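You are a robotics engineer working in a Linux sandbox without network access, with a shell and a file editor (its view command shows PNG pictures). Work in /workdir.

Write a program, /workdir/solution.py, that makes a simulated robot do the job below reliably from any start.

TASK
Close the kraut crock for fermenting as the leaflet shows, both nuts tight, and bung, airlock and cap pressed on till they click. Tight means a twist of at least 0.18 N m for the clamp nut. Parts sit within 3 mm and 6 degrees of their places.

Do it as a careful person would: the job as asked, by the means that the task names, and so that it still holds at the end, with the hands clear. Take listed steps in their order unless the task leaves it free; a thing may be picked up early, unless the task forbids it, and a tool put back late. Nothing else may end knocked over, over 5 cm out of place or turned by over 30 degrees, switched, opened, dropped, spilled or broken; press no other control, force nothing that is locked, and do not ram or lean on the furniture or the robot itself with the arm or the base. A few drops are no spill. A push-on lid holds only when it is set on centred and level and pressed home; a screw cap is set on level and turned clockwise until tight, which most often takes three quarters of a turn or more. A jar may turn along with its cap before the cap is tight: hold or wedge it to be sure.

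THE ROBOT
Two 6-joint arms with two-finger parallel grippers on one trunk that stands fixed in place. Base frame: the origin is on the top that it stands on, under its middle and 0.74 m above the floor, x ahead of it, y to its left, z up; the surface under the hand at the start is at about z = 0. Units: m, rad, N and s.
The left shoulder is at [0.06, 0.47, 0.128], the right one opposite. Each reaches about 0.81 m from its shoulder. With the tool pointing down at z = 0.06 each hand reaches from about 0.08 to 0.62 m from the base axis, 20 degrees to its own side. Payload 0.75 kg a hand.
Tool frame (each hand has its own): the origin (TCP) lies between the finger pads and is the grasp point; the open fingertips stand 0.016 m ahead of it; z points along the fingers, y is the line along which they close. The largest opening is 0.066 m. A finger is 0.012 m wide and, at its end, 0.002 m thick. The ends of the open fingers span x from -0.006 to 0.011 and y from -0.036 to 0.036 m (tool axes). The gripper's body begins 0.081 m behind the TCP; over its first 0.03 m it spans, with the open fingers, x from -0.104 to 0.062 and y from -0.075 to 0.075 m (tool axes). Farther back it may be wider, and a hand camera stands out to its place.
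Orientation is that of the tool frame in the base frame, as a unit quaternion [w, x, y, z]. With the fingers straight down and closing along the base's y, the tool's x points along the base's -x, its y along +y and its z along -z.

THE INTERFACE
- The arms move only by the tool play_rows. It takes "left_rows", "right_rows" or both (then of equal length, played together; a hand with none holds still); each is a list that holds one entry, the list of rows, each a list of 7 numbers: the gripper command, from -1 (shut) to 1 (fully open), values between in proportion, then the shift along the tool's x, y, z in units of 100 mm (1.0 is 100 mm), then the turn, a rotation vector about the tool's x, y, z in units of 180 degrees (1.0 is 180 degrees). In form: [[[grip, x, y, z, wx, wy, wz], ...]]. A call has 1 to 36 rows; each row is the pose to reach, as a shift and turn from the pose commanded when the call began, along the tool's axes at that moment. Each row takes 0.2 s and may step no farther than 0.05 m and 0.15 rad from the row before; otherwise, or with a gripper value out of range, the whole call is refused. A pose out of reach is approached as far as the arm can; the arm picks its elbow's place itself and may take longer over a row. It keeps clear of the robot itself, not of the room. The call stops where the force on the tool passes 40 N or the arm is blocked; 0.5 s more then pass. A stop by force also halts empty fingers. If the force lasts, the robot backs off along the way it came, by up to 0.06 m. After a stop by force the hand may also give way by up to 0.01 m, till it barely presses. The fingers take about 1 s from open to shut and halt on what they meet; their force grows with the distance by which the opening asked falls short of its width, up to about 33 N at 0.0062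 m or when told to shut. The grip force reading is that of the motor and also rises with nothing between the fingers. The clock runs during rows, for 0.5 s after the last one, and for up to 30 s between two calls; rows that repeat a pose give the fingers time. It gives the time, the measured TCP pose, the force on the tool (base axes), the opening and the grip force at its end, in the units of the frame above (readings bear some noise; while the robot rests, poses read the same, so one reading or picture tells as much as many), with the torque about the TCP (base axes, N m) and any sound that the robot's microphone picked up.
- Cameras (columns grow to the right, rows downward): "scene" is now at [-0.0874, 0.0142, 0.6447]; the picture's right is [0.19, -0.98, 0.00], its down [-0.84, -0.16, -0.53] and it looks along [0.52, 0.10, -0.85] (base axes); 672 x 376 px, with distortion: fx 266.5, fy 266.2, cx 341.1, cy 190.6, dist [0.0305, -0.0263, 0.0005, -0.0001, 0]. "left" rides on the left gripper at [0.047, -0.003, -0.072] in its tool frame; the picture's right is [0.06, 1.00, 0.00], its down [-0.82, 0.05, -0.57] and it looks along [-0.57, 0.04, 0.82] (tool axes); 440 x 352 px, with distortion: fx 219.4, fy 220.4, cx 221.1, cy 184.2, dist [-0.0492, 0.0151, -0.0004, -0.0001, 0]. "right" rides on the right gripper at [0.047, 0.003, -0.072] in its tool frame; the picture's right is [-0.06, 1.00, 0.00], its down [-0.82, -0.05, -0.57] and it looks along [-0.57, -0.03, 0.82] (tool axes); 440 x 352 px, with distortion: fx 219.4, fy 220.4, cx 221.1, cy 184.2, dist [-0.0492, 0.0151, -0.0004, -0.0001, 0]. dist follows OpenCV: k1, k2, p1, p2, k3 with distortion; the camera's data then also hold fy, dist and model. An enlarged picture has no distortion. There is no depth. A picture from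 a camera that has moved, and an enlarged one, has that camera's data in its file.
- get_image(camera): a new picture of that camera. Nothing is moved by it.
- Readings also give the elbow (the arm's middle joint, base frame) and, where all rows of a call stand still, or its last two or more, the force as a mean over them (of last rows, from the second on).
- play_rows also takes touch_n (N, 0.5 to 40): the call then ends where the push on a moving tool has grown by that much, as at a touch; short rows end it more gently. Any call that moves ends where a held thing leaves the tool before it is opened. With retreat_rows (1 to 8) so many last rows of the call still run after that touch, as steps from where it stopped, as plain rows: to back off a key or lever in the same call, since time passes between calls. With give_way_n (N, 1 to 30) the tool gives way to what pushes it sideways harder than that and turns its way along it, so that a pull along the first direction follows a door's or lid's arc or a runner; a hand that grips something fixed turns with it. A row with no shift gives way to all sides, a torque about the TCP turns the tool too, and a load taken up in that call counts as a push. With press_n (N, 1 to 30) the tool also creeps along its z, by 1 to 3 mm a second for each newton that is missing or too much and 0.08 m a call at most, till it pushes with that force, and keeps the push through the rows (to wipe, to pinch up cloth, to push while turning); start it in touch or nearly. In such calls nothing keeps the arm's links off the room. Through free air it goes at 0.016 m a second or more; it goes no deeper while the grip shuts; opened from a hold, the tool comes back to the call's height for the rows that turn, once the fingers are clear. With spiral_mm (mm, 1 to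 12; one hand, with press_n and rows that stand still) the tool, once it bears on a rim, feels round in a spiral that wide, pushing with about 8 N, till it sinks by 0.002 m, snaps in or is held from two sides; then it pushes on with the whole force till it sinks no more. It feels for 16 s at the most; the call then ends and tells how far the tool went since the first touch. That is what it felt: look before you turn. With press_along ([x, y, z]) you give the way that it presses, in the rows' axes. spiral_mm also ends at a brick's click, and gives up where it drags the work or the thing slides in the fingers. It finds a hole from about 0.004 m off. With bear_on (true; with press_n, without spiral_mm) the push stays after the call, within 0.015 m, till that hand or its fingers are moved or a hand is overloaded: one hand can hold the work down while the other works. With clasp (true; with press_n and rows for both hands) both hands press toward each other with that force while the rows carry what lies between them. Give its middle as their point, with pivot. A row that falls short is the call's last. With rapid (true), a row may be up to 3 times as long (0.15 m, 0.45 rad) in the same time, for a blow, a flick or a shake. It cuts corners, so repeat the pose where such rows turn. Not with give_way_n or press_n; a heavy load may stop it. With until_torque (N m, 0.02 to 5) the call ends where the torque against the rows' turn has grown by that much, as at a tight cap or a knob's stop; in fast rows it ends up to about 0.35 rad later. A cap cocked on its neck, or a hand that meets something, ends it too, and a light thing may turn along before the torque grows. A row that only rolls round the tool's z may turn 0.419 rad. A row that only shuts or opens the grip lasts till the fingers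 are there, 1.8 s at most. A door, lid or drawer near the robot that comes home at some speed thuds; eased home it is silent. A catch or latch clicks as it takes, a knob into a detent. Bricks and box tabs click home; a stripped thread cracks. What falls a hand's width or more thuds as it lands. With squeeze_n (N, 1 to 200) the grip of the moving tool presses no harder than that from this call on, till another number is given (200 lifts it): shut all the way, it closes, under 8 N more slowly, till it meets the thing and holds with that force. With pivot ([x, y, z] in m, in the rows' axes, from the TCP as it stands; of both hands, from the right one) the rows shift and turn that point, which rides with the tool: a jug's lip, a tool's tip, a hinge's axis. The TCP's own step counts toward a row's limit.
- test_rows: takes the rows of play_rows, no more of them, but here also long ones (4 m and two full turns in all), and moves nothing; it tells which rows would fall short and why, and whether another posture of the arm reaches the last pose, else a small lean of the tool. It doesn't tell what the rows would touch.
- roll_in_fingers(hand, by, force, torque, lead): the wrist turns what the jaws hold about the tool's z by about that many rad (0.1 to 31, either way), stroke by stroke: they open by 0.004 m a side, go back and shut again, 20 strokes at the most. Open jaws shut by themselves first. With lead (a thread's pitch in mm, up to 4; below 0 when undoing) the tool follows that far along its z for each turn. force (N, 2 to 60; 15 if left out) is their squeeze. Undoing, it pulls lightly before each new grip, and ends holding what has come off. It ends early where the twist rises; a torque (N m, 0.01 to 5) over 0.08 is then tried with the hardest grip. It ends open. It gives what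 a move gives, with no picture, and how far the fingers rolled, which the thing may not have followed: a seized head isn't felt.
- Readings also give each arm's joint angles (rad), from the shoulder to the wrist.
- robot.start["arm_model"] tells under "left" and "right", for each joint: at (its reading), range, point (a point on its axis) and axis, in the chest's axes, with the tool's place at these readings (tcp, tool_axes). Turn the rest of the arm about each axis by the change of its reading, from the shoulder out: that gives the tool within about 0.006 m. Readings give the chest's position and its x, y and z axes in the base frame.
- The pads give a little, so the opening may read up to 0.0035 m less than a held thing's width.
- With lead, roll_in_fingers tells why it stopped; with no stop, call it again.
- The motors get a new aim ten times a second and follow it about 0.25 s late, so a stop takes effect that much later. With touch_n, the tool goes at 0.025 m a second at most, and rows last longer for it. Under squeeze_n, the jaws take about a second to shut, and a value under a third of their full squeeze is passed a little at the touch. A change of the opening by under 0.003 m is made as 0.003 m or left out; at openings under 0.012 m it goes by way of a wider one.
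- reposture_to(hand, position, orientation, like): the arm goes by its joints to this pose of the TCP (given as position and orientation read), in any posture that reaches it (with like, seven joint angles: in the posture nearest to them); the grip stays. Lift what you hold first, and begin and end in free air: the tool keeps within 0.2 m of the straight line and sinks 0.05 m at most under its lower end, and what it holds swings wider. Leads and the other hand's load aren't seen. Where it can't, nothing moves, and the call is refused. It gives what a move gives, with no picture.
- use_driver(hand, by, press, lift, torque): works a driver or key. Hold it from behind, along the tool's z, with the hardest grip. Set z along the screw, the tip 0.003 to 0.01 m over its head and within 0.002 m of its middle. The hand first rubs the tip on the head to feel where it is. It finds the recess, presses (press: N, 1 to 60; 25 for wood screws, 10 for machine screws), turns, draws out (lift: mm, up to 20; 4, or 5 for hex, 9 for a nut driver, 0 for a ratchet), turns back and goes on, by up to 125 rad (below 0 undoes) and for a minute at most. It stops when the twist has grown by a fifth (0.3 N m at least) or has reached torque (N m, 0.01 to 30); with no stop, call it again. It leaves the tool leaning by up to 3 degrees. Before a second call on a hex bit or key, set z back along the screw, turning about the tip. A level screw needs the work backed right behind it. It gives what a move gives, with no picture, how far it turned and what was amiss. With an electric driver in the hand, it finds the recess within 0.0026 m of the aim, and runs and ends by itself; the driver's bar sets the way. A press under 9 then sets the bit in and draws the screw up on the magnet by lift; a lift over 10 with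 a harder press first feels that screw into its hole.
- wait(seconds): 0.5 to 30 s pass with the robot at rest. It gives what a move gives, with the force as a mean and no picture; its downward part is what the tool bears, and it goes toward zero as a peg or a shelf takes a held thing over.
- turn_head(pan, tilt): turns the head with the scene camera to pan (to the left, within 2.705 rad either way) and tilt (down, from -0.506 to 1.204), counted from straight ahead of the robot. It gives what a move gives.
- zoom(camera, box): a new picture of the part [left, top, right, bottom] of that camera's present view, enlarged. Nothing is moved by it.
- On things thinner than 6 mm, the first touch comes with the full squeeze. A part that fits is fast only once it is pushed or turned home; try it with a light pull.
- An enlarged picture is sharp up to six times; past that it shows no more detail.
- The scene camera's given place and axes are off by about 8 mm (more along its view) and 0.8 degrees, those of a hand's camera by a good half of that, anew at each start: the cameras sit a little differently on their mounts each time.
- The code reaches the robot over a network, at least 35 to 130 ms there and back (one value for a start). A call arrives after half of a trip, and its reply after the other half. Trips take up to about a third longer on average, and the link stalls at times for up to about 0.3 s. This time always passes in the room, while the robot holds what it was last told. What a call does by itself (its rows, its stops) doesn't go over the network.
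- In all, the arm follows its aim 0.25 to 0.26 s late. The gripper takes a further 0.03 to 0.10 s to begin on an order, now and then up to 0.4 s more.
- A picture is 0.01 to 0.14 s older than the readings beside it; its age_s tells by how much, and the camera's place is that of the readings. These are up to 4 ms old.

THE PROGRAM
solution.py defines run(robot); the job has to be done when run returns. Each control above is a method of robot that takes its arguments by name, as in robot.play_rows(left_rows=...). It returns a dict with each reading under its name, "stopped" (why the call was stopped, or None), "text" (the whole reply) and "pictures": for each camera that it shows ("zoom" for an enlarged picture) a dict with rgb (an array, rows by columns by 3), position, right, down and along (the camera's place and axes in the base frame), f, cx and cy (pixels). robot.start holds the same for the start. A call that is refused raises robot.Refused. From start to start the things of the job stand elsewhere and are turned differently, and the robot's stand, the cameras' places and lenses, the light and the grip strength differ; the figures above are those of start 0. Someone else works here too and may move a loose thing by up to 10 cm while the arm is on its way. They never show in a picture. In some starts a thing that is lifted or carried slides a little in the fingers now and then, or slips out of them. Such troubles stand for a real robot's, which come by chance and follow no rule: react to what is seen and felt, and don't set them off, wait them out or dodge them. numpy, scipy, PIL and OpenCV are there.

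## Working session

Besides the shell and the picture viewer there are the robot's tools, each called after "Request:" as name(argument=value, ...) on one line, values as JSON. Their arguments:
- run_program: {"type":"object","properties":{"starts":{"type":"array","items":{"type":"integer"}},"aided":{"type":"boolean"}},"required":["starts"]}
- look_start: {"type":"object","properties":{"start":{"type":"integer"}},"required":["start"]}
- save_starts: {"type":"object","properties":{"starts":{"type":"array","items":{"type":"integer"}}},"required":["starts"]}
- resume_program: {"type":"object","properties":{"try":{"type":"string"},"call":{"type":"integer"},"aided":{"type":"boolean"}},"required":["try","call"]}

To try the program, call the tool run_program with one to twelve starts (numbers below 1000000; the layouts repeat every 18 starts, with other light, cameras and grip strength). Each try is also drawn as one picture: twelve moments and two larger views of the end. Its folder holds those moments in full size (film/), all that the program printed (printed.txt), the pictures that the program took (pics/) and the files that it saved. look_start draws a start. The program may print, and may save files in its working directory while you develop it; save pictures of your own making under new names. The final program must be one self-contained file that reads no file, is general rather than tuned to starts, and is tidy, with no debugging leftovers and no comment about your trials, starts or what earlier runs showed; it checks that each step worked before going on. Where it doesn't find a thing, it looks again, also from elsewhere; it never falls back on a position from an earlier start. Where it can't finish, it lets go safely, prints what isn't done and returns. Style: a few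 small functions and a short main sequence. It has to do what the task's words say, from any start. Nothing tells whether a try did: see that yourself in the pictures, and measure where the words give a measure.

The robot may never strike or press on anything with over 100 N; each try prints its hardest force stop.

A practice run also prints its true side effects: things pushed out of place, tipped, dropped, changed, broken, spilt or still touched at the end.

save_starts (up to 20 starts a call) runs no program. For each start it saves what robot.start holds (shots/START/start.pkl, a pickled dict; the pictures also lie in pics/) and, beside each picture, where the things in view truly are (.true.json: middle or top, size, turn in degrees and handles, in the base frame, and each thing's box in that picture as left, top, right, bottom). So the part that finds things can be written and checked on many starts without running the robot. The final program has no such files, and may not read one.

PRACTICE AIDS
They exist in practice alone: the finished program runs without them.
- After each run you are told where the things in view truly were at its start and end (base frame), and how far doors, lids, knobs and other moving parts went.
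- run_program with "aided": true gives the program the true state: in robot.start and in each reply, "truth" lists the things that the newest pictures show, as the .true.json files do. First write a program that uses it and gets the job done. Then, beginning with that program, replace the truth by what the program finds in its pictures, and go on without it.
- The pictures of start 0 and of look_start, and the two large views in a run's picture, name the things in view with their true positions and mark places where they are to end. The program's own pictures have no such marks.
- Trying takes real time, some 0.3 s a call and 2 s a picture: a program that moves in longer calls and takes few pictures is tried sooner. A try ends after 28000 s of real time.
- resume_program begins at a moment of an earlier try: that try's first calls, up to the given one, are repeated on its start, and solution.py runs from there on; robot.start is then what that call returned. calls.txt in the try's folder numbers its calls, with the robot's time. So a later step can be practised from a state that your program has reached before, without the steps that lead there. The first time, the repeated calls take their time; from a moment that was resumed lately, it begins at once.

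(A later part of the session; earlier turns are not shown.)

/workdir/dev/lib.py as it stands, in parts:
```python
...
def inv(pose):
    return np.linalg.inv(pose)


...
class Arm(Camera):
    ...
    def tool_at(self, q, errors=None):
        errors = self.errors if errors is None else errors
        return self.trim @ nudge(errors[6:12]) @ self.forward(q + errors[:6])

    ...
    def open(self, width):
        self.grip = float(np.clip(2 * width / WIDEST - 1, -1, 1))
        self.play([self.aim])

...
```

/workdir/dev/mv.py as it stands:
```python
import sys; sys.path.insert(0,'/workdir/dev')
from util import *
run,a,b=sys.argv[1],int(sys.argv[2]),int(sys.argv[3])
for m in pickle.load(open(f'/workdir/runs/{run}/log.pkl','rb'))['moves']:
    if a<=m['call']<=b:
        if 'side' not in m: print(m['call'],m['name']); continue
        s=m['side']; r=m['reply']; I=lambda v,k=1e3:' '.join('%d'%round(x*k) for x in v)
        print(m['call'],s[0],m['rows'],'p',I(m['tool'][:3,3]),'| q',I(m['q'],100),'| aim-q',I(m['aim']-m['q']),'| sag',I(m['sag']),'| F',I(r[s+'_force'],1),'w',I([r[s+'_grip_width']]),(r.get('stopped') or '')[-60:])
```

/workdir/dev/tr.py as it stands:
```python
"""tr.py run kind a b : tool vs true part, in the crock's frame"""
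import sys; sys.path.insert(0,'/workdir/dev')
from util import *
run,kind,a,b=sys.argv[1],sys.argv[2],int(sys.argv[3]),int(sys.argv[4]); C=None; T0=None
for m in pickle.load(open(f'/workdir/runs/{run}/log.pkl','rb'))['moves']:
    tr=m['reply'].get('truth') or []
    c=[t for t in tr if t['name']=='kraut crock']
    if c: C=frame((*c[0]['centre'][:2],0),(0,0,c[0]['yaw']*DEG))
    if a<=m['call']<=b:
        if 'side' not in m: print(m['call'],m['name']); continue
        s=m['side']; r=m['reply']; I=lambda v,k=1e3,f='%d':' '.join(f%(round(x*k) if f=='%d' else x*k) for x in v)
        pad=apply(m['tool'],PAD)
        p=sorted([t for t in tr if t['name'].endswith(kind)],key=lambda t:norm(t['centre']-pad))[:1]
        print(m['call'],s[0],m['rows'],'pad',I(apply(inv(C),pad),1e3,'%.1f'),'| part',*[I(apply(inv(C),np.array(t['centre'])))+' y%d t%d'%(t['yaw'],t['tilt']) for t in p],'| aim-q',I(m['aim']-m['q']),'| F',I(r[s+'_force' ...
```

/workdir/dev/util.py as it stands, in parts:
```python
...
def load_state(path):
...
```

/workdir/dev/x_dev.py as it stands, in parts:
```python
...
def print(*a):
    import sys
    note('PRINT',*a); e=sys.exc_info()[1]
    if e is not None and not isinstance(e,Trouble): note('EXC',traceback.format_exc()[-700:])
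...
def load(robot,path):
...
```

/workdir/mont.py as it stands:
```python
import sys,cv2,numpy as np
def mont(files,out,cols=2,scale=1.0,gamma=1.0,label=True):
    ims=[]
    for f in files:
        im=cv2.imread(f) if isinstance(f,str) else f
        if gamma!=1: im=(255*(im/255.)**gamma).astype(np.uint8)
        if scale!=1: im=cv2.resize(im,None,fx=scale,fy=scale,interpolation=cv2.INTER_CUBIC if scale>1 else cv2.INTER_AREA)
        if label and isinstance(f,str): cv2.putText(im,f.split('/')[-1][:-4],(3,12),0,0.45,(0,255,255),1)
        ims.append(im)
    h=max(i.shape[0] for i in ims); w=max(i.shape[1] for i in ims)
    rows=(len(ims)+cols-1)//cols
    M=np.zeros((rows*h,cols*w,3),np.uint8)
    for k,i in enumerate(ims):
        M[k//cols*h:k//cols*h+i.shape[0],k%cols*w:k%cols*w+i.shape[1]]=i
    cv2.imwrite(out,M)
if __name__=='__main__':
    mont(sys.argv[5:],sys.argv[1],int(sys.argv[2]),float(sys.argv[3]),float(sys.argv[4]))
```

```bash
cd /workdir && python3 dev/tr.py 038_start41 seal 1188 1237 | cut -c1-150; python3 dev/mv.py 038_start41 1200 1202
```

```text
1189 r 16 pad 24.1 54.2 143.3 | part 0 1 140 y-110 t1 | aim-q 0 -1 -8 -2 2 6 | F 3 3 6 w 7  
1192 r 2 pad 25.7 53.4 136.3 | part 3 1 132 y-110 t1 | aim-q -2 -4 -18 4 4 0 | F -17 -18 -7 w 7  
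1195 r 15 pad 23.3 53.1 129.6 | part 0 1 126 y-110 t0 | aim-q -1 -29 -3 -1 -3 1 | F 5 5 1 w 7  
1196 r 15 pad 24.2 53.9 133.2 | part 1 2 129 y-110 t0 | aim-q -1 -23 -6 -1 -3 0 | F -2 -1 -2 w 7  
1197 r 15 pad 23.9 54.4 131.5 | part 1 2 128 y-110 t0 | aim-q -1 -23 -7 -1 -2 0 | F -3 -3 -3 w 7  
1200 r 15 pad 23.7 54.9 128.1 | part 1 3 124 y-110 t0 | aim-q 0 -28 -10 -1 3 2 | F 3 3 0 w 7  
1201 r 15 pad 23.9 54.1 135.8 | part 1 2 132 y-111 t0 | aim-q -1 -22 -2 -1 -4 -1 | F -13 -13 -7 w 7  
1202 r 15 pad 25.1 54.5 131.0 | part 1 3 127 y-111 t0 | aim-q 0 -23 -8 -4 -2 -1 | F -6 -6 -5 w 7  
1203 r 15 pad 24.1 54.7 131.9 | part 1 3 128 y-111 t0 | aim-q 1 -22 -7 -2 -1 -1 | F -1 -1 -1 w 7  
1204 r 15 pad 23.6 54.0 131.1 | part 0 2 127 y-110 t0 | aim-q 0 -23 -7 -2 3 -1 | F 4 4 2 w 7  
1205 r 4 pad 23.7 54.1 125.8 | part 1 2 123 y-110 t1 | aim-q 0 -7 -3 -1 -2 0 | F -16 -17 -5 w 7  
1208 r 3 pad 25.1 54.7 134.4 | part 1 3 131 y-110 t1 | aim-q -3 -29 -12 1 3 -5 | F -6 -7 -6 w 7  
1213 r 2 pad 22.0 55.2 130.7 | part -1 4 127 y-111 t0 | aim-q 6 -10 -1 -4 -3 6 | F -9 -12 -3 w 7  
1214 r 15 pad 25.2 53.8 129.4 | part 2 2 125 y-111 t1 | aim-q 1 -24 -15 0 7 0 | F 2 3 -2 w 7  
1215 r 15 pad 24.3 52.8 132.4 | part 1 2 129 y-111 t1 | aim-q 0 -25 -8 -3 4 -2 | F 11 12 5 w 7  
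1216 r 15 pad 25.1 55.0 132.7 | part 2 4 129 y-111 t1 | aim-q 1 -24 -7 0 -2 -2 | F -2 -3 -2 w 7  
1217 r 15 pad 25.4 54.1 128.9 | part 1 3 125 y-112 t0 | aim-q 1 -26 -14 0 3 -4 | F -4 -4 -5 w 7  
1218 r 15 pad 24.7 53.6 131.2 | part 1 3 127 y-111 t0 | aim-q 1 -24 -15 -2 6 2 | F 2 2 -1 w 7  
1221 r 15 pad 24.9 53.2 128.2 | part 1 2 124 y-111 t0 | aim-q 0 -30 -13 -1 6 1 | F 10 11 1 w 7  
1222 r 15 pad 25.0 53.0 134.2 | part 1 2 131 y-111 t0 | aim-q -1 -26 -7 -2 0 0 | F 6 7 2 w 7  
1223 r 15 pad 25.1 53.6 131.2 | part 1 3 127 y-111 t0 | aim-q -1 -24 -14 -2 6 1 | F 12 14 5 w 7  
1224 r 15 pad 25.2 54.5 130.9 | part 1 3 127 y-111 t0 | aim-q 0 -25 -12 -1 2 2 | F -4 -3 -3 w 7  
1225 r 15 pad 24.7 54.1 130.3 | part 1 3 127 y-111 t0 | aim-q 0 -24 -16 -2 8 0 | F 8 9 2 w 7  
1228 r 15 pad 24.7 54.0 128.6 | part 1 3 125 y-111 t0 | aim-q 0 -31 -9 -1 2 4 | F 9 9 2 w 7  
1229 r 15 pad 25.0 54.3 136.5 | part 1 3 133 y-112 t0 | aim-q 0 -25 0 0 -8 -2 | F -3 -3 -2 w 7  
1230 r 15 pad 25.3 53.4 128.0 | part 1 3 124 y-111 t0 | aim-q 0 -24 -18 -1 10 1 | F -5 -5 -6 w 7  
1231 r 15 pad 25.2 54.1 132.0 | part 1 3 128 y-111 t0 | aim-q -1 -24 -11 2 2 2 | F 7 10 4 w 7  
1232 r 15 pad 25.2 54.2 131.7 | part 1 3 128 y-111 t0 | aim-q 0 -25 -8 2 -2 2 | F 1 2 0 w 7  
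1233 r 4 pad 24.0 53.6 127.9 | part 0 2 124 y-111 t0 | aim-q 0 -1 -13 0 9 3 | F 5 4 6 w 7  
1234 r 4 pad 24.2 53.6 125.8 | part 1 2 123 y-111 t1 | aim-q -1 -1 -9 1 4 3 | F 2 2 6 w 7  
1237 r 3 pad 26.6 54.7 130.6 | part 4 3 128 y-111 t1 | aim-q -4 -33 -27 3 12 -1 | F -4 -4 -9 w 7  
1200 r 15 p 449 -89 138 | q 83 57 104 -13 141 -231 | aim-q 0 -28 -10 -1 3 2 | sag -1 3 -3 -1 0 -2 | F 3 3 0 w 7 
1201 r 15 p 448 -88 146 | q 83 57 101 -13 144 -231 | aim-q -1 -22 -2 -1 -4 -1 | sag 0 3 -10 -1 8 -2 | F -13 -13 -7 w 7 
1202 r 15 p 447 -89 141 | q 83 57 103 -13 143 -231 | aim-q 0 -23 -8 -4 -2 -1 | sag 0 3 -1 -1 1 -1 | F -6 -6 -5 w 7 
```

```bash
cd /workdir && cat > tmp/s1.py <<'E'
import sys; sys.path.insert(0,'dev')
from util import *
np.set_printoptions(precision=1)
run,a,b=sys.argv[1],int(sys.argv[2]),int(sys.argv[3])
B=load_state(f'runs/{run}/state_ready.pkl'); d=pickle.load(open(f'runs/{run}/log.pkl','rb')); mv=[m for m in d['moves'] if 'side' in m]
L=[e for e in d['log'] if e['tag']=='sight' and a<=e['call']<=b][1::2]
for e,nx in zip(L,[x['call'] for x in L[1:]]+[b]):
    prev=[m for m in mv if m['call']<e['call']][-1]; after=[m for m in mv if e['call']<m['call']<nx]
    if not after: continue
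    arm=[x for x in B.arms if x.side==prev['side']][0]; arm.trim=np.eye(4); arm.trim=after[0]['tool']@inv(arm.tool_at(after[0]['q']))
    ih=inv(arm.tool_at(prev['q']))@e['poses'][0]; C=e['poses'][1]
    print(e['call'],'seen',(inv(C)@e['poses'][0])[:3,3]*1e3,'->',*[(inv(C)@m['tool']@ih)[:3,3]*1e3 for m in after])
E
python3 tmp/s1.py 038_start41 1190 1295
```

```text
1191 seen [ -0.1  -1.1 133.2] -> [ -2.1  -0.9 125.7]
1194 seen [ -2.4  -0.4 127.7] -> [  0.    0.  121.8] [ -0.8  -0.8 125.1] [ -0.6  -1.4 123.4]
1199 seen [  0.   -1.7 122. ] -> [  0.5  -2.4 118.9] [  0.5  -1.7 126.6] [ -0.7  -2.1 121.6] [  0.2  -2.3 122.7] [  0.8  -1.6 122. ] [  0.6  -1.7 116.1]
1207 seen [  0.2  -1.  117.7] -> [ -1.1  -1.7 126.2]
1212 seen [ -0.4  -2.1 129.1] -> [  2.7  -3.1 125.1] [ -0.6  -1.7 123.2] [  0.4  -0.6 126.6] [ -0.3  -3.  126.5] [ -0.6  -2.1 122.7] [ -0.2  -1.4 125.3]
1220 seen [ -0.7  -1.  123.3] -> [ -0.4  -0.6 120.4] [ -0.5  -0.4 126.4] [ -0.7  -1.  123.4] [ -0.8  -1.9 123. ] [ -0.1  -1.5 122.7]
1227 seen [ -0.6  -2.  122.6] -> [ -0.7  -2.  121.2] [ -0.6  -2.5 129. ] [ -1.2  -1.3 120.6] [ -1.1  -2.1 124.5] [ -1.1  -2.2 124.2] [ -0.   -1.5 120.5] [ -0.3  -1.6 118. ]
1236 seen [  0.2  -1.1 117.6] -> [ -2.5  -1.8 122. ]
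1239 seen [ -3.1  -1.5 124.4] -> [ -0.2  -2.9 132.4]
1242 seen [  0.   -2.9 131.4] -> [ -0.1  -0.3 125.9] [  0.2  -0.9 124.2] [ -0.4  -0.7 123. ] [ -1.   -1.  122.2] [ -0.5  -1.3 124.9] [ -0.7  -2.3 125.3]
1250 seen [ -1.1  -2.5 126.1] -> [ -0.8  -2.  123.1] [ -1.8  -1.4 126.8] [ -0.3  -0.9 127.6] [ -0.7  -1.7 125.5] [ -1.1  -1.7 122.4]
1257 seen [ -0.5  -1.7 120.6] -> [ -0.5  -0.8 119.4] [ -0.9  -0.6 125.6] [ -0.4  -1.1 125.7] [ -0.5  -1.3 122.9] [ -0.4  -1.4 118.3]
1264 seen [  0.4  -1.4 117.9] -> [ -1.9  -2.8 120.8]
1267 seen [ -2.2  -2.9 122.7] -> [ -0.8  -3.  129.1]
1270 seen [ -1.   -3.4 129. ] -> [  2.    0.3 128.1] [  1.3  -1.8 128.3] [  0.6  -2.  121. ] [ -0.3  -1.  125.2] [ -0.3  -1.3 123.3] [ -0.3  -2.3 122.2]
1278 seen [ -0.6  -1.4 123.3] -> [  0.1  -1.1 122.8] [ -0.4  -0.6 132.1] [ -1.5  -1.4 122.5] [ -1.2  -1.9 123.7] [ -0.   -1.6 126.4]
1285 seen [ -0.3  -2.4 124.5] -> [ -0.3  -0.5 121.1] [ -1.6  -1.5 124.6] [ -0.1  -1.9 124.1] [  0.1  -1.9 128.2] [ -0.3  -1.2 124.4] [ -0.5  -1.3 118.2]
1293 seen [ -0.2  -0.9 119.9] -> [ -2.1  -2.  125.3]
```

```bash
cd /workdir && wc -l src/*.py
```

```text
   82 src/a_geometry.py
  124 src/b_shapes.py
  207 src/c_vision.py
  287 src/d_parts.py
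  263 src/e_arm.py
  228 src/f_plan.py
  163 src/g_handling.py
  223 src/h_fitting.py
  106 src/i_nuts.py
  124 src/z_main.py
 1807 total
```

```bash
cd /workdir && cat src/e_arm.py
```

```text
# ---------------------------------------------------------------- the arms

STICTION = np.array([2.5, 18, 6, 4, 6, 4]) / 1000
DITHER = np.array([5, 0, 12, 8, 12, 8]) / 1000
SAG = np.array([0, -10, -6, 0, 0, 0]) / 1000
SAG_WHEN_STRETCHED = np.array([0, -23, 0, 0, 0, 0]) / 1000
STIFFNESS = np.array([200, 150, 280, 120, 120, 13])
WIDEST = 0.066


def pointing(position, yaw=0.0, lean=0.0, toward=None):
    """Tool pose that points down, leaning so that the fingers point toward an azimuth."""
    toward = yaw if toward is None else toward
    return frame(position) @ spin('z', toward) @ spin('y', -lean) @ spin('z', yaw - toward) @ spin('y', np.pi)


class Arm(Camera):
    """Joint angles q are those read by the motors; poses are true ones, as far as calibrated."""

    def __init__(self, robot, side, sounds):
        self.robot, self.side, self.sign, self.sounds = robot, side, 1 if side == 'left' else -1, sounds
        model = robot.start['arm_model'][side]
        shoulder, elbow, wrist, tcp = np.array([*(model['point'][j] for j in (1, 3, 5)), model['tcp']])
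        self.shoulder = shoulder + robot.start['chest position']
        self.upper, self.fore, self.hand = norm(elbow - shoulder), norm(wrist - elbow), norm(tcp - wrist)
        self.crook = np.arccos((elbow - shoulder)[2] / self.upper) - model['at'][1]
        self.low, self.high = np.array([[-1.32, -1.7, 0.72, -2.2, 0.3, -2.92], [1.32, 1.17, 2.95, 2.2, 2.12, 2.92]])
        self.errors, self.mount_error, self.sightings = np.zeros(18), np.zeros(6), []
        self.read(robot.start)
        self.lens = Picture(robot.start['pictures'][side], None)
        self.mount = inv(self.forward(self.q)) @ camera_pose(robot.start['pictures'][side])
        self.aim, self.sag, self.grip, self.load = self.q, np.zeros(6), 1.0, None
        self.troubled, self.trim = False, np.eye(4)

    def forearm(self, q):
        return (frame(self.shoulder) @ spin('z', q[..., 0]) @ spin('y', q[..., 1] + self.crook) @ up(self.upper)
                @ spin('y', q[..., 2] - self.crook))

    def forward(self, q):
        return (self.forearm(q) @ up(self.fore) @ spin('z', q[..., 3]) @ spin('y', q[..., 4]) @ spin('z', q[..., 5])
                @ up(self.hand))

    def inverse(self, pose, least_bend=0.0):
        x, y, z = np.moveaxis(pose[..., :3, 3] - self.hand * pose[..., :3, 2] - self.shoulder, -1, 0)
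        cosine = (x * x + y * y + z * z - self.upper ** 2 - self.fore ** 2) / (2 * self.upper * self.fore)
        swing, bend = np.arctan2(y, x), np.arccos(np.clip(cosine, -1, np.cos(least_bend)))
        lift = np.arctan2(np.hypot(x, y), z) - np.arctan2(self.fore * np.sin(bend), self.upper + self.fore * np.cos(bend))
        r = spin('y', -lift - bend) @ spin('z', -swing) @ pose
        return np.stack([swing, lift - self.crook, bend + self.crook, np.arctan2(r[..., 1, 2], r[..., 0, 2]),
                         tilt(r), np.arctan2(r[..., 2, 1], -r[..., 2, 0])], -1)

    def tool_at(self, q, errors=None):
        errors = self.errors if errors is None else errors
        return self.trim @ nudge(errors[6:12]) @ self.forward(q + errors[:6])

    def camera_at(self, q, errors=None):
        errors = self.errors if errors is None else errors
        return self.tool_at(q, errors) @ nudge_about(self.mount[:3, 3], errors[12:]) @ self.mount

    def joints_for(self, pose):
        return self.inverse(inv(self.trim @ nudge(self.errors[6:12])) @ pose, 0.35 + self.errors[2]) - self.errors[:6]

    def slack(self, q):
        """How far the joints are inside their useful range."""
        return np.minimum(q - self.low, self.high - q).min(-1)

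    def holding(self, q):
        """The aim that holds the joints at q against gravity."""
        return q + SAG + SAG_WHEN_STRETCHED * np.sin(q[..., 1:2] + self.crook) + self.sag

    def learn_sag(self, error):
        self.sag = np.clip(self.sag + error, -0.015, 0.015)

    @property
    def tool(self):
        return self.tool_at(self.q)

    def read(self, reply):
        w, x, y, z = reply[self.side + '_orientation']
        self.q = self.inverse(frame(reply[self.side + '_position'], Rotation.from_quat([x, y, z, w]).as_rotvec()))
        self.opening, self.reply = reply[self.side + '_grip_width'], reply
        self.sounds += re.findall('snap|pop', str(reply.get('heard')))

    def rows(self, path, start):
        steps = twist(inv(self.forward(start)) @ self.forward(np.array(path))) * np.repeat([10, 1 / np.pi], 3)
        for before, turn in zip(steps[:-1, 3:], steps[1:, 3:]):
            if norm(turn - before) > 1:
                turn -= 2 * unit(turn)
        return {self.side + '_rows': [[[self.grip, *step] for step in steps.tolist()]]}

    def play(self, path, **options):
        """Plays joint aims as rows. Tells whether they all ran; any stop but one on torque is trouble."""
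        path = self.between([self.aim, *path])
        for first in range(0, len(path), 20):
            piece = path[first:first + 20]
            self.read(self.robot.play_rows(**self.rows(piece, self.aim), **options))
            stop = self.reply['stopped']
            self.aim = self.q if stop else piece[-1]
            if stop and 'torque grew' in stop:
                return False
            if stop or abs(self.aim - self.q).max() > 0.2:
                self.anchor(self.holding(self.q))
                raise Trouble(f'the arm was held up: {stop}')
        return True

    def between(self, waypoints, pace=1.0):
        """Joint aims through the waypoints, close enough to be rows."""
        path = []
        for a, b in zip(waypoints, waypoints[1:]):
            poses = self.forward(np.linspace(a, b, 9))
            steps = twist(inv(poses[:-1]) @ poses[1:])
            count = 8 * max(norm(steps[:, :3]).max() / 0.04, norm(steps[:, 3:]).max() / 0.13) / pace
            path += list(np.linspace(a, b, int(count) + 2)[1:])
        return path

    def can_follow(self, waypoints):
        """Asks the robot whether this way keeps clear of its own body."""
        path = self.between(waypoints)
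        path = path[::-1][::len(path) // 30 + 1][::-1]
        return 'every row is in reach' in self.robot.test_rows(**self.rows(path, self.aim))['text']

    def anchor(self, aim):
        """Commands an aim close by outright, so that later rows count from a known pose."""
        self.aim, pose = aim, self.forward(aim)
        self.read(self.robot.reposture_to(hand=self.side, position=pose[:3, 3].tolist(),
                                          orientation=np.roll(Rotation.from_matrix(pose[:3, :3]).as_quat(), 1).tolist(),
                                          like=list(self.reply[self.side + '_joint angles'])))

    def follow(self, path, free=True, **options):
        """Takes the joints along a path, drawing each against its friction; in free air it learns their sag."""
        path = np.array([self.q, *path])
        ways, mark = np.zeros_like(path), self.q
        for i, q in enumerate(path[1:], 1):
            moved = abs(q - mark) > 0.002
            ways[i], mark = np.where(moved, np.sign(q - mark), ways[i - 1]), np.where(moved, q, mark)
        aims = (self.holding(path) + STICTION * ways)[1:]
        done = self.play([*aims, aims[-1]], **options)
        if done and free:
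            self.learn_sag(0.5 * (path[-1] - self.q) * abs(ways[-1]))
        return done

    def line(self, goal, step=0.01, **options):
        """Takes the tool straight to a pose."""
        start = self.tool
        way = twist(inv(start) @ goal)
        count = int(max(norm(way[:3]) / step, norm(way[3:]) / 0.08)) + 1
        return self.follow(self.joints_for(start @ nudge(np.outer(np.arange(1, count + 1) / count, way))), **options)

    def shoulder_still(self, goal):
        """Joints that reach the goal's position with the shoulder, the stickiest joint, left where it is."""
        q = self.joints_for(goal)
        slopes = twist(inv(goal) @ self.tool_at(q + np.eye(6) * 1e-4)).T * 1e4 / spread(0.2, 0.6)[:, None]
        lag = self.q[1] - q[1]
        return q + np.insert(np.linalg.lstsq(np.delete(slopes, 1, 1), -slopes[:, 1] * lag, None)[0], 1, lag)

    def settle(self, goal, within=0.5, point=(0, 0, 0)):
        """Brings a point of the tool within some mm of its goal, shaking the joints free of their friction."""
        for _ in range(3):
            if abs(self.joints_for(goal)[1] - self.q[1]) > 0.009:
                self.line(goal)
        for attempt in range(5):
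            error = apply(goal, np.array(point)) - apply(self.tool, np.array(point))
            if norm(error * (1, 1, 0.4)) < within * MM and norm(twist(inv(goal) @ self.tool)[3:]) < 0.03:
                return
            q = self.shoulder_still(goal)
            aim = frame(apply(goal, np.array(point)) - apply(self.tool_at(q), np.array(point))) @ goal
            q = self.shoulder_still(aim)
            if attempt:
                self.learn_sag(0.6 * (self.shoulder_still(frame(error) @ aim) - q))
            self.play([self.holding(q) + DITHER * share for share in (*(-0.82) ** np.arange(13), 0, 0)])

    def swung(self, pose, height):
        """The pose as the shoulder alone would lift it by a height."""
        return self.tool_at(self.joints_for(pose) - np.eye(6)[1] * height / norm((pose[:3, 3] - self.shoulder)[:2]))

    def lower(self, depth):
        """Lets the tool down, or till it bears lightly, by the shoulder alone: the other joints stay as settled."""
        lever = norm((self.tool[:3, 3] - self.shoulder)[:2])
        goal = self.q[1] + depth / lever
        for _ in range(30):
            level, left = self.holding(self.q)[1] + STICTION[1], goal - self.q[1]
            aim = level + min(left, 0.016)
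            if left < 0.0005 / lever or self.aim[1] > level + min(0.024, 0.008 + 0.036 * lever):
                return
            lifts = np.linspace(self.aim[1], max(aim, self.aim[1] + np.clip(left, 0.003, 0.008)), 4)[[1, 2, 3, 3]]
            try:
                self.play([np.r_[self.aim[0], lift, self.aim[2:]] for lift in lifts])
            except Trouble:
                return

    def come_down(self, goal, within, point=(0, 0, 0)):
        self.settle(self.swung(goal, 0.003), within, point)
        self.lower(apply(self.tool, np.array(point))[2] - apply(goal, np.array(point))[2])

    def relax(self):
        self.play([self.holding(self.q)] * 2)

    def press(self, goal, force, point):
        """Aims at a pose and so far beyond it that a point of the tool presses straight down with a force."""
        q = self.joints_for(goal)
        heights = (self.tool_at(q + np.eye(7, 6, -1) * 1e-4) @ np.r_[point, 1])[:, 2]
        torques = force * (heights[0] - heights[1:]) * 1e4
        aim = self.holding(q) + torques / STIFFNESS + STICTION * np.tanh(torques)
        self.play(([] if force else self.between([self.aim, aim], 0.1)) + [aim] * 3)

    def open(self, width):
        self.grip = float(np.clip(2 * width / WIDEST - 1, -1, 1))
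        self.play([self.aim])

    def close(self, force):
        self.grip = -1.0
        self.play([self.aim], squeeze_n=force)

    @property
    def viewpoint(self):
        return self.camera_at(self.q)

    def shoot(self, box):
        shot = self.robot.zoom(camera=self.side, box=box)['pictures']['zoom']
        self.q = self.inverse(camera_pose(shot) @ inv(self.mount))
        return Picture(shot, self.viewpoint)

    def masked(self, picture):
        picture.hide_behind(fingers(FINGERS, self.tool, self.opening))
        return picture

    def overview(self):
        return [self.masked(self.whole())]

    def calibrate_mount(self):
        """Finds how the camera sits, from the fingers' outlines at two openings."""
        views = []
        for self.grip in (0.0, 1.0):
            self.play([self.aim])
            views.append((self.whole(), self.tool, self.opening))
        result = fit([view[0] for view in views],
                     lambda x: [fingers(FINGER_TIPS, tool @ inv(nudge_about(self.mount[:3, 3], x)), opening)
                                for _, tool, opening in views], spread(4, 0.4), (14, 10, 6, 4, 2, 2))
        self.errors[12:] = self.mount_error = result.x

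    def calibrate_joints(self, picture, landmarks):
        """Adds where the landmarks show the camera to be, and solves for the joints' offsets anew."""
        def seen_from(x):
            return [(shape, picture.pose @ inv(picture.pose @ nudge(x)) @ pose) for shape, pose in landmarks]

        rolls = np.outer(np.arange(-8, 9, 2) * DEG, np.eye(6)[5])
        best, (du, dv) = search(picture, [seen_from(x) for x in rolls], 42 if len(self.sightings) < 3 else 14)
        start = rolls[best] + np.array([0, 0, 0, dv, -du, 0]) * 0.85 / picture.f
        result = fit([picture], lambda x: [seen_from(x)], spread(15, 4), (12, 10, 8, 5, 3, 2, 2), start)
        if result.quality() < 0.5 or result.matched.sum() < 60:
            return
        weights = np.linalg.cholesky(inv(9 * result.covariance + np.diag(spread(0.7, 0.2) ** 2))).T
        self.sightings.append((self.q, inv(picture.pose @ nudge(result.x)), weights))
        qs, measured, weights = map(np.array, zip(*self.sightings))
        prior, sigma = np.r_[np.zeros(12), self.mount_error], np.r_[[2 * DEG] * 6, spread([10, 10, 2], [0.3, 0.3, 1]), spread(1, 0.3)]

        def misfit(errors):
            seen = weights @ twist(measured @ self.camera_at(qs, errors))[..., None]
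            return np.r_[seen.ravel(), (errors - prior) / sigma]

        self.errors = least_squares(misfit, self.errors, x_scale=sigma, loss='soft_l1', f_scale=2).x
```

```bash
cd /workdir && cat src/f_plan.py src/g_handling.py
```

```text
# ---------------------------------------------------------------- planning

@dataclass
class Handle:
    """Where a part is gripped (mm, its own frame), how wide it is there, and how far the fingers open."""
    point: tuple
    width: float
    opening: float
    force: float = 30


HANDLES = {
    'grid': Handle((0, 0, 25), 14, 28), 'stone': Handle((0, 28, 25), 15.4, 23),
    'seal': Handle((0, 62, 7), 8.6, 20), 'lid': Handle((0, 0, 19.5), 43.6, 60),
    'nut': Handle((0, 0, 9), 27.9, 42), 'bung': Handle((0, 0, 20), 30, 44, 12),
    'cup': Handle((0, 0, 48), 33, 48), 'bell': Handle((0, 0, 28.5), 21.5, 34), 'cap': Handle((0, 0, 8), 39.7, 54),
}
PAD = np.array([0.0025, 0, 0.011])
ROUND = spin('z', np.arange(0, 360, 10) * DEG)
HOVER = 0.045
REGRIP = 0.7
SIDE_WALL = -0.575
STEEPEST = 51 * DEG


def grasps(kind):
    """Tool poses in the part's frame."""
    turns = {'stone': ROUND, 'lid': ROUND, 'seal': ROUND[::18]}.get(kind, ROUND[:1])
    leans = np.arange(-140, 141, 5 if kind == 'cup' else 10) if kind in LYING else np.arange(-50, 51, 10)
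    tools = turns[:, None] @ spin('y', np.pi - leans * DEG) @ frame(-PAD)
    return frame(np.array(HANDLES[kind].point) * MM) @ tools.reshape(-1, 4, 4)


def twins(kind, pose):
    """The poses in which the part looks the same."""
    return pose @ {'stone': ROUND[:1], 'lid': ROUND[::18]}.get(kind, ROUND)


def misfit(part, pose, seated):
    """How far a pose lies aside from and above the seated one (mm), and how far it is turned (degrees)."""
    middle = frame(part.shape.middle)
    errors = twist(inv(twins(part.kind, seated) @ middle) @ pose @ middle) / spread(1, 1)
    error = errors[norm(errors[:, 3:]).argmin()]
    return norm(error[:2]), error[2], norm(error[3:] if part.kind in ('stone', 'lid') else error[3:5])


def cloud(*skins):
    return np.vstack([skin.reshape(-1, 3) for skin in skins]) * MM


TIP_CLOUD = cloud(loft(oblong(-12, 16, 1, 18, -22), oblong(-2, 8.5, 0, 2, 16), 6))
KNUCKLE_CLOUD = cloud(loft(oblong(-24, 30, 2, 27, -68), oblong(-18, 23, 2, 25, -36), 14))
BODY_CLOUD = cloud(block(-30, 30, 75, -110, -70, 16), block(36, 62, 16, -110, -63, 12),
                   block(-115, -30, 28, -135, -82, 16), block(-40, 40, 40, -240, -110, 22))


class Terrain:
    """Height maps of the things on the table, swollen by a few margins."""
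    CORNER, STEP, MARGINS = np.array([-0.3, -0.9]), 0.002, (0, 0.002, 0.008, 0.018)

    def __init__(self, bodies):
        quads = np.vstack([apply(pose, shape.quads[shape.normals @ pose[2, :3] > 0.01]) for shape, pose in bodies])
        heights, tops = np.zeros((620, 900), np.float32), quads[..., 2].max(1)
        outlines = self.cells(quads)[..., ::-1].astype(np.int32)
        for i in np.argsort(tops):
            cv2.fillConvexPoly(heights, np.ascontiguousarray(outlines[i]), tops[i])
        heights[:, :self.cells(np.array([0, SIDE_WALL]))[1]] = 1
        self.maps = [cv2.dilate(heights + (heights > 0) * np.float32(margin),
                                cv2.getStructuringElement(cv2.MORPH_ELLIPSE, (2 * round(margin / self.STEP) + 1,) * 2))
                     for margin in self.MARGINS]

    def cells(self, points):
        return np.rint((points[..., :2] - self.CORNER) / self.STEP).astype(int).clip(0, (619, 899))

    def crowding(self, poses, points, costs, sag=0.0):
        """For each pose, the cost of the tightest margin that one of the points breaks."""
        moved = points @ poses[:, :3, :3].transpose(0, 2, 1) + poses[:, None, :3, 3]
        i, j = self.cells(moved).transpose(2, 0, 1)
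        return np.max([(moved[..., 2] - sag < heights[i, j]).any(1) * cost for heights, cost in zip(self.maps, costs)], 0)

    def cost(self, arm, q, openings, load=None):
        """How closely postures come to things; 100 or more is a collision."""
        tools = arm.tool_at(q)
        tips, knuckles = (np.vstack([(points + (0, opening / 2, 0)) * (1, side, 1) for side in (1, -1) for opening in openings])
                          for points in (TIP_CLOUD, KNUCKLE_CLOUD))
        cost = self.crowding(tools, tips, (100, 1.5, 0.3, 0.05))
        cost += self.crowding(tools, np.vstack([knuckles, BODY_CLOUD]), (100, 100, 5, 0.4), 0.008)
        cost += self.crowding(arm.forearm(q), cloud(block(-30, 30, 30, 60, 300, 30)), (100, 100, 5, 0.4), 0.01)
        return cost if load is None else cost + self.crowding(tools, load, (100, 100, 1, 0.2), 0.005)


def reach_costs(arm, tools, terrain, handle, hover):
    """The cost of working at each tool pose, coming from hover above it; infinite where it can't be done."""
    cost, lean = np.full(tools.shape[:-2], np.inf), np.pi - tilt(tools)
    usable = (lean < STEEPEST) & (abs(tools[..., 2, 1]) < 0.36)
    if usable.any():
        q, above = (arm.joints_for(up(height) @ tools[usable]) for height in (0.002, hover))
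        slack = np.minimum(arm.slack(q), arm.slack(above))
        stretch = np.maximum(1 - np.minimum(q, above)[:, 2], 0)
        costs = np.where(slack > 0, 3 * lean[usable] ** 2 + 3 * np.maximum(0.15 - slack, 0) + 0.03 * abs(q[:, 5])
                         + 6 * tools[usable][:, 2, 1] ** 2 + 30 * stretch ** 2, np.inf)
        costs[slack > 0] += terrain.cost(arm, q[slack > 0], (handle.width * MM, handle.opening * MM)) if (slack > 0).any() else 0
        cost[usable] = np.where(costs < 100, costs, np.inf)
    return cost


def cheapest(costs, task):
    if not np.isfinite(costs).any():
        raise Trouble(f'no room to {task}')
    return np.unravel_index(costs.argmin(), costs.shape)


@dataclass
class Target:
    """The poses that a part may be let go at, from how high it comes down, and an eye that is to see it there."""
    poses: np.ndarray
    hover: float = HOVER
    eye: np.ndarray = None

    def costs(self, arm, tools, terrain, handle):
        costs = reach_costs(arm, tools, terrain, handle, self.hover)
        if self.eye is None:
            return costs
        hand = tools[..., :3, 3] - 0.11 * tools[..., :3, 2] - self.eye
        return 2 * costs + np.exp(-(norm(np.cross(hand, unit(self.poses[0, :3, 3] - self.eye))) / 0.06) ** 2)


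@dataclass
class Move:
    cost: float
    arm: Arm
    grasp: np.ndarray
    target: Target


class Planner:
    """Chooses the arm and grasp that take a part to its target, by way of the table if need be."""

    def __init__(self, bench, part, ignoring=()):
        self.arms, self.part, self.terrain = bench.arms, part, Terrain(bench.bodies([part, *ignoring]))
        self.grasps, self.handle = grasps(part.kind), HANDLES[part.kind]

    def costs(self, target):
        """Indexed by arm, pose and grasp."""
        tools = target.poses[:, None] @ self.grasps
        return np.array([target.costs(arm, tools, self.terrain, self.handle) for arm in self.arms])

    def free_spots(self, tilts):
        """Targets on the table with room round them, those nearest to both arms first."""
        spots = np.array([(x, y) for x in np.arange(0.17, 0.47, 0.03) for y in np.arange(-0.3, 0.31, 0.03)])
        for spot in spots[np.argsort(norm((spots - (0.28, 0)) * (1, 1.3)))]:
            poses = np.vstack(self.part.rests(spot, 15 if self.part.kind in LYING else 45))
            poses = poses[np.isin(np.rint(tilt(poses) / DEG), tilts)]
            for pose in poses[self.terrain.crowding(up(0.001) @ poses, self.part.shape.cloud, (1, 1, 1, 1)) == 0]:
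                yield Target(twins(self.part.kind, pose))

    def spot_for_load(self, arm):
        """A target on the table for the held part; one that hangs askew may be stood on its edge to fall flat."""
        part, spots = self.part, list(itertools.islice(self.free_spots((0, 90)), 150))
        for askew, spot in itertools.product((0, 20, -20, 40, -40), spots):
            tools = spot.poses @ inv(part.in_hand) @ nudge_about(PAD, np.eye(6)[4] * askew * DEG)
            tools = up(-np.array([apply(tool @ part.in_hand, part.shape.cloud)[:, 2].min() for tool in tools])) @ tools
            if spot.costs(arm, tools, self.terrain, self.handle).min() < 3:
                return Target(tools @ part.in_hand)
        raise Trouble(f'no place to put the {part.kind} down')

    def picking(self):
        return self.costs(Target(twins(self.part.kind, self.part.pose)))

    def can_pick(self):
        return np.isfinite(self.picking).any()

    def move(self, target, placing, later=0.0):
        """The best move to a target, given the costs of placing by arm and grasp, and of what has to follow."""
        total = self.picking + placing[:, None]
        arm, twin, grasp = np.unravel_index(total.argmin(), total.shape)
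        return Move(total.min() + later, self.arms[arm], twins(self.part.kind, np.eye(4))[twin] @ self.grasps[grasp], target)

    def table_moves(self):
        """Moves to free spots, each with the costs of gripping the part there."""
        for spot in self.free_spots([90 if self.part.kind == 'cup' or tilt(self.part.pose) > 2 else 0]):
            resting = self.costs(spot).min(1)
            yield self.move(spot, resting), resting

    def first_move(self, target):
        ending = self.costs(target).min(1)
        best, least = self.move(target, ending), self.picking.min() + ending.min() + REGRIP
        for count, (move, resting) in enumerate(self.table_moves()):
            if best.cost < least + 0.3 + count * 0.02 or np.isinf(least):
                break
            move.cost += min((resting + ending).min(), 30) + REGRIP
            best = min(best, move, key=lambda m: m.cost)
        if not np.isfinite(best.cost):
            raise Trouble(f'no way to move the {self.part.kind}')
        return best


def raised(arm, q, height, shift):
    """A posture above q, drawn in toward the shoulder as far as that takes."""
    tool = arm.tool_at(q)
    tool = frame((*shift, max(0, height - tool[2, 3]))) @ tool
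    wrist = apply(tool, np.array([0, 0, -arm.hand])) - arm.shoulder
    excess = max(0, norm(wrist[:2]) - np.sqrt(max(0.575 ** 2 - wrist[2] ** 2, 0.01)))
    return arm.joints_for(frame(-excess * unit(wrist * (1, 1, 0))) @ tool).clip(arm.low, arm.high)


def travel(bench, arm, goal):
    """Takes the arm to a posture by the clearest of many ways over the things."""
    held = arm.load
    terrain = Terrain(bench.bodies([held]))
    load = apply(held.in_hand, held.shape.cloud[::len(held.shape.cloud) // 250 + 1]) if held else None
    random, ways = np.random.default_rng(0), [[arm.q, goal]]
    for height, scatter in itertools.product(np.arange(0.1, 0.37, 0.03), (0, 0.03, 0.06)):
        ways.append([arm.q, *[raised(arm, q, height, random.normal(size=2) * scatter) for q in (arm.q, goal)], goal])

    def cost(way):
        path = np.array(arm.between(way, 0.4))
        costs = terrain.cost(arm, path, [arm.opening], load)
        return np.where(costs < 100, costs, 1e4).sum() + len(path) * 0.01

    for way in sorted(ways, key=cost)[:6]:
        if cost(way) < 1e4 and arm.can_follow(way):
            arm.follow(arm.between(way, 0.65 if held else 0.8))
            return
    raise Trouble('no clear way for the arm')


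# ---------------------------------------------------------------- picking up and putting down

CLEAR_VIEW = 50


def holds(arm, part):
    return 0.55 < arm.opening / MM / HANDLES[part.kind].width < 1.2


def measure_load(arm, picture=None):
    """Measures how the held part sits in the fingers."""
    part, pads = arm.load, arm.tool @ frame(PAD)
    if not holds(arm, part):
        raise Trouble(f'the {part.kind} has slipped out')
    picture = picture or arm.masked(arm.close_up(apply(arm.tool @ part.in_hand, part.shape.middle), part.shape.radius))
    fits = [(0.4, part.in_hand)]
    for angles, reach, sway, doubt in (([0], 0.005, 0.3, 0), ([0, -4, 4, -8, 8], 0.004, 1, 0.08), ([0, *range(-78, 79, 12)], 0.012, 1, 0.18)):
        if max(quality for quality, _ in fits) < 0.9 - doubt:
            poses = [pads @ spin('y', angle * DEG) @ frame(-PAD) @ part.in_hand for angle in angles]
            pose, quality = measure_one(picture, part.shape, poses, reach, spread([3, 0.5, 3], sway * np.array([1.5, 4, 3])), pads)
            fits.append((quality - doubt, inv(arm.tool) @ pose))
        if part.kind == 'bung':
            break
    part.in_hand = max(fits, key=lambda found: found[0])[1]


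def park(bench, arms):
    for arm in arms:
        if abs(arm.q - parking(arm)).max() > 0.1:
            travel(bench, arm, parking(arm))
            arm.anchor(arm.aim)
        arm.trim = np.eye(4)


def approach(bench, arm, pose, opening):
    """Takes one empty hand to a pose, with the other out of the way."""
    park(bench, [other for other in bench.arms if other is not arm])
    arm.open(opening * MM)
    travel(bench, arm, arm.joints_for(pose))


def confirm(bench, arm, part):
    """Measures a part from the hand above it. It is trouble if it lies otherwise than the grip was planned for."""
    picture = arm.masked(arm.close_up(part.middle, part.shape.radius + 0.015))
    picture.hide_behind(bench.bodies([part]), 2)
    expected, on_table = part.pose, part.middle[2] < 0.06
    sigma = spread([10, 10, 2], [0.5, 0.5, 5] if on_table else [3, 3, 5])
    pose, quality = locate(picture, part, [[expected]], 0.012, sigma)
    if quality < 0.75:
        other, rival = locate(picture, part, part.rests(part.middle) if on_table else [askew(expected)], 0.018, sigma)
        pose, quality = (other, rival) if rival > quality + 0.1 else (pose, quality)
    if quality < (part.least_quality if on_table else 0.4):
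        part.forget()
        bench.spot(arm, [part])
        raise Trouble(f'the {part.kind} is not where it was')
    part.pose = pose
    if misfit(part, pose, expected)[2] > 15:
        raise Trouble(f'the {part.kind} lies otherwise than it seemed')


def pick(bench, part, move):
    arm, handle = move.arm, HANDLES[part.kind]
    approach(bench, arm, up(HOVER) @ part.pose @ move.grasp, CLEAR_VIEW if part.sunk else handle.opening)
    confirm(bench, arm, part)
    arm.open(handle.opening * MM)
    goal = up(-1.5 * MM * min(part.misses, 2)) @ part.pose @ move.grasp
    arm.line(up(0.025) @ goal)
    arm.line(up(0.005) @ goal)
    arm.come_down(goal, 1.0)
    arm.close(handle.force)
    if not holds(arm, part):
        part.misses += 1
        raise Trouble(f'missed the {part.kind}')
    aside = apply(inv(arm.tool) @ goal, PAD)[1]
    part.in_hand, part.planned = frame((0, -aside, 0)) @ inv(arm.tool) @ part.pose, inv(move.grasp)
    part.pose, part.not_at, part.misses, arm.load = None, (), 0, part
    part.fitted = part.sunk = part.jammed = False
    arm.line(up(HOVER) @ arm.tool)
    measure_load(arm)


def carry(bench, arm, target):
    """Takes the held part over the target; gives the index of the pose chosen there."""
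    part, terrain = arm.load, Terrain(bench.bodies())
    as_planned = all(np.less(misfit(part, part.in_hand, part.planned), (5, 5, 7)))
    tools = target.poses @ inv(np.array([part.in_hand, part.planned][:1 + as_planned]))[:, None]
    costs = target.costs(arm, tools, terrain, HANDLES[part.kind]) + 50 * np.arange(len(tools))[:, None]
    best = cheapest(costs, f'set the {part.kind} down as it is held')
    travel(bench, arm, arm.joints_for(up(target.hover) @ tools[best]))
    return best[1]


def let_go(arm):
    arm.relax()
    part, arm.load = arm.load, None
    part.pose = arm.tool @ part.in_hand
    arm.open(HANDLES[part.kind].opening * MM)
    arm.line(up(HOVER) @ arm.tool)


def put_down(bench, arm, target):
    part = arm.load
    part.at_crock = part.sunk = False
    pose = target.poses[carry(bench, arm, target)]
    measure_load(arm)
    arm.line(up(0.008) @ pose @ inv(part.in_hand))
    arm.come_down(up(0.003) @ pose @ inv(part.in_hand), 1.5)
    arm.lower(0.006)
    let_go(arm)
    part.pose = pose


def make_room(bench, part):
    """Sets aside the nearest of the loose parts that keep the hands from a part."""
    others = [other for other in bench.loose() if other is not part and other.pose is not None]
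    others.sort(key=lambda other: norm(other.middle - part.middle) - other.shape.radius)
    for other in others[:3] * int(Planner(bench, part, others[:3]).can_pick()):
        for move, _ in itertools.islice(Planner(bench, other).table_moves(), 60):
            if move.cost < 20 and norm(move.target.poses[0, :3, 3] - part.middle) > 0.15:
                pick(bench, other, move)
                return put_down(bench, move.arm, move.target)
    part.forget()
    raise Trouble(f'no way to grip the {part.kind} where it seems to be')


def fetch(bench, part, target):
    """Gets the part into a hand that can take it to the target."""
    for _ in range(6):
        planner = Planner(bench, part)
        if not planner.can_pick():
            make_room(bench, part)
            continue
        move = planner.first_move(target)
        pick(bench, part, move)
        if move.target is target:
            return move.arm
        put_down(bench, move.arm, move.target)
    raise Trouble(f'no grip found for the {part.kind}')


def empty_hand(bench, arm):
    """Draws a hand back after trouble, and sets what it still holds on the table."""
    part = arm.load
    if part:
        arm.close(HANDLES[part.kind].force)
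    if part and not holds(arm, part):
        arm.load = None
    if not arm.load and arm.grip == -1:
        arm.open(arm.opening + 0.008)
    if arm.tool[2, 3] < 0.24:
        arm.follow(np.linspace(arm.q, raised(arm, arm.q, arm.tool[2, 3] + 0.05, (0, 0)), 6))
    if arm.load:
        put_down(bench, arm, Planner(bench, part).spot_for_load(arm))


def clear_hands(bench):
    for arm in bench.arms:
        if arm.load or arm.troubled:
            empty_hand(bench, arm)
        arm.troubled = False
    park(bench, bench.arms)
```

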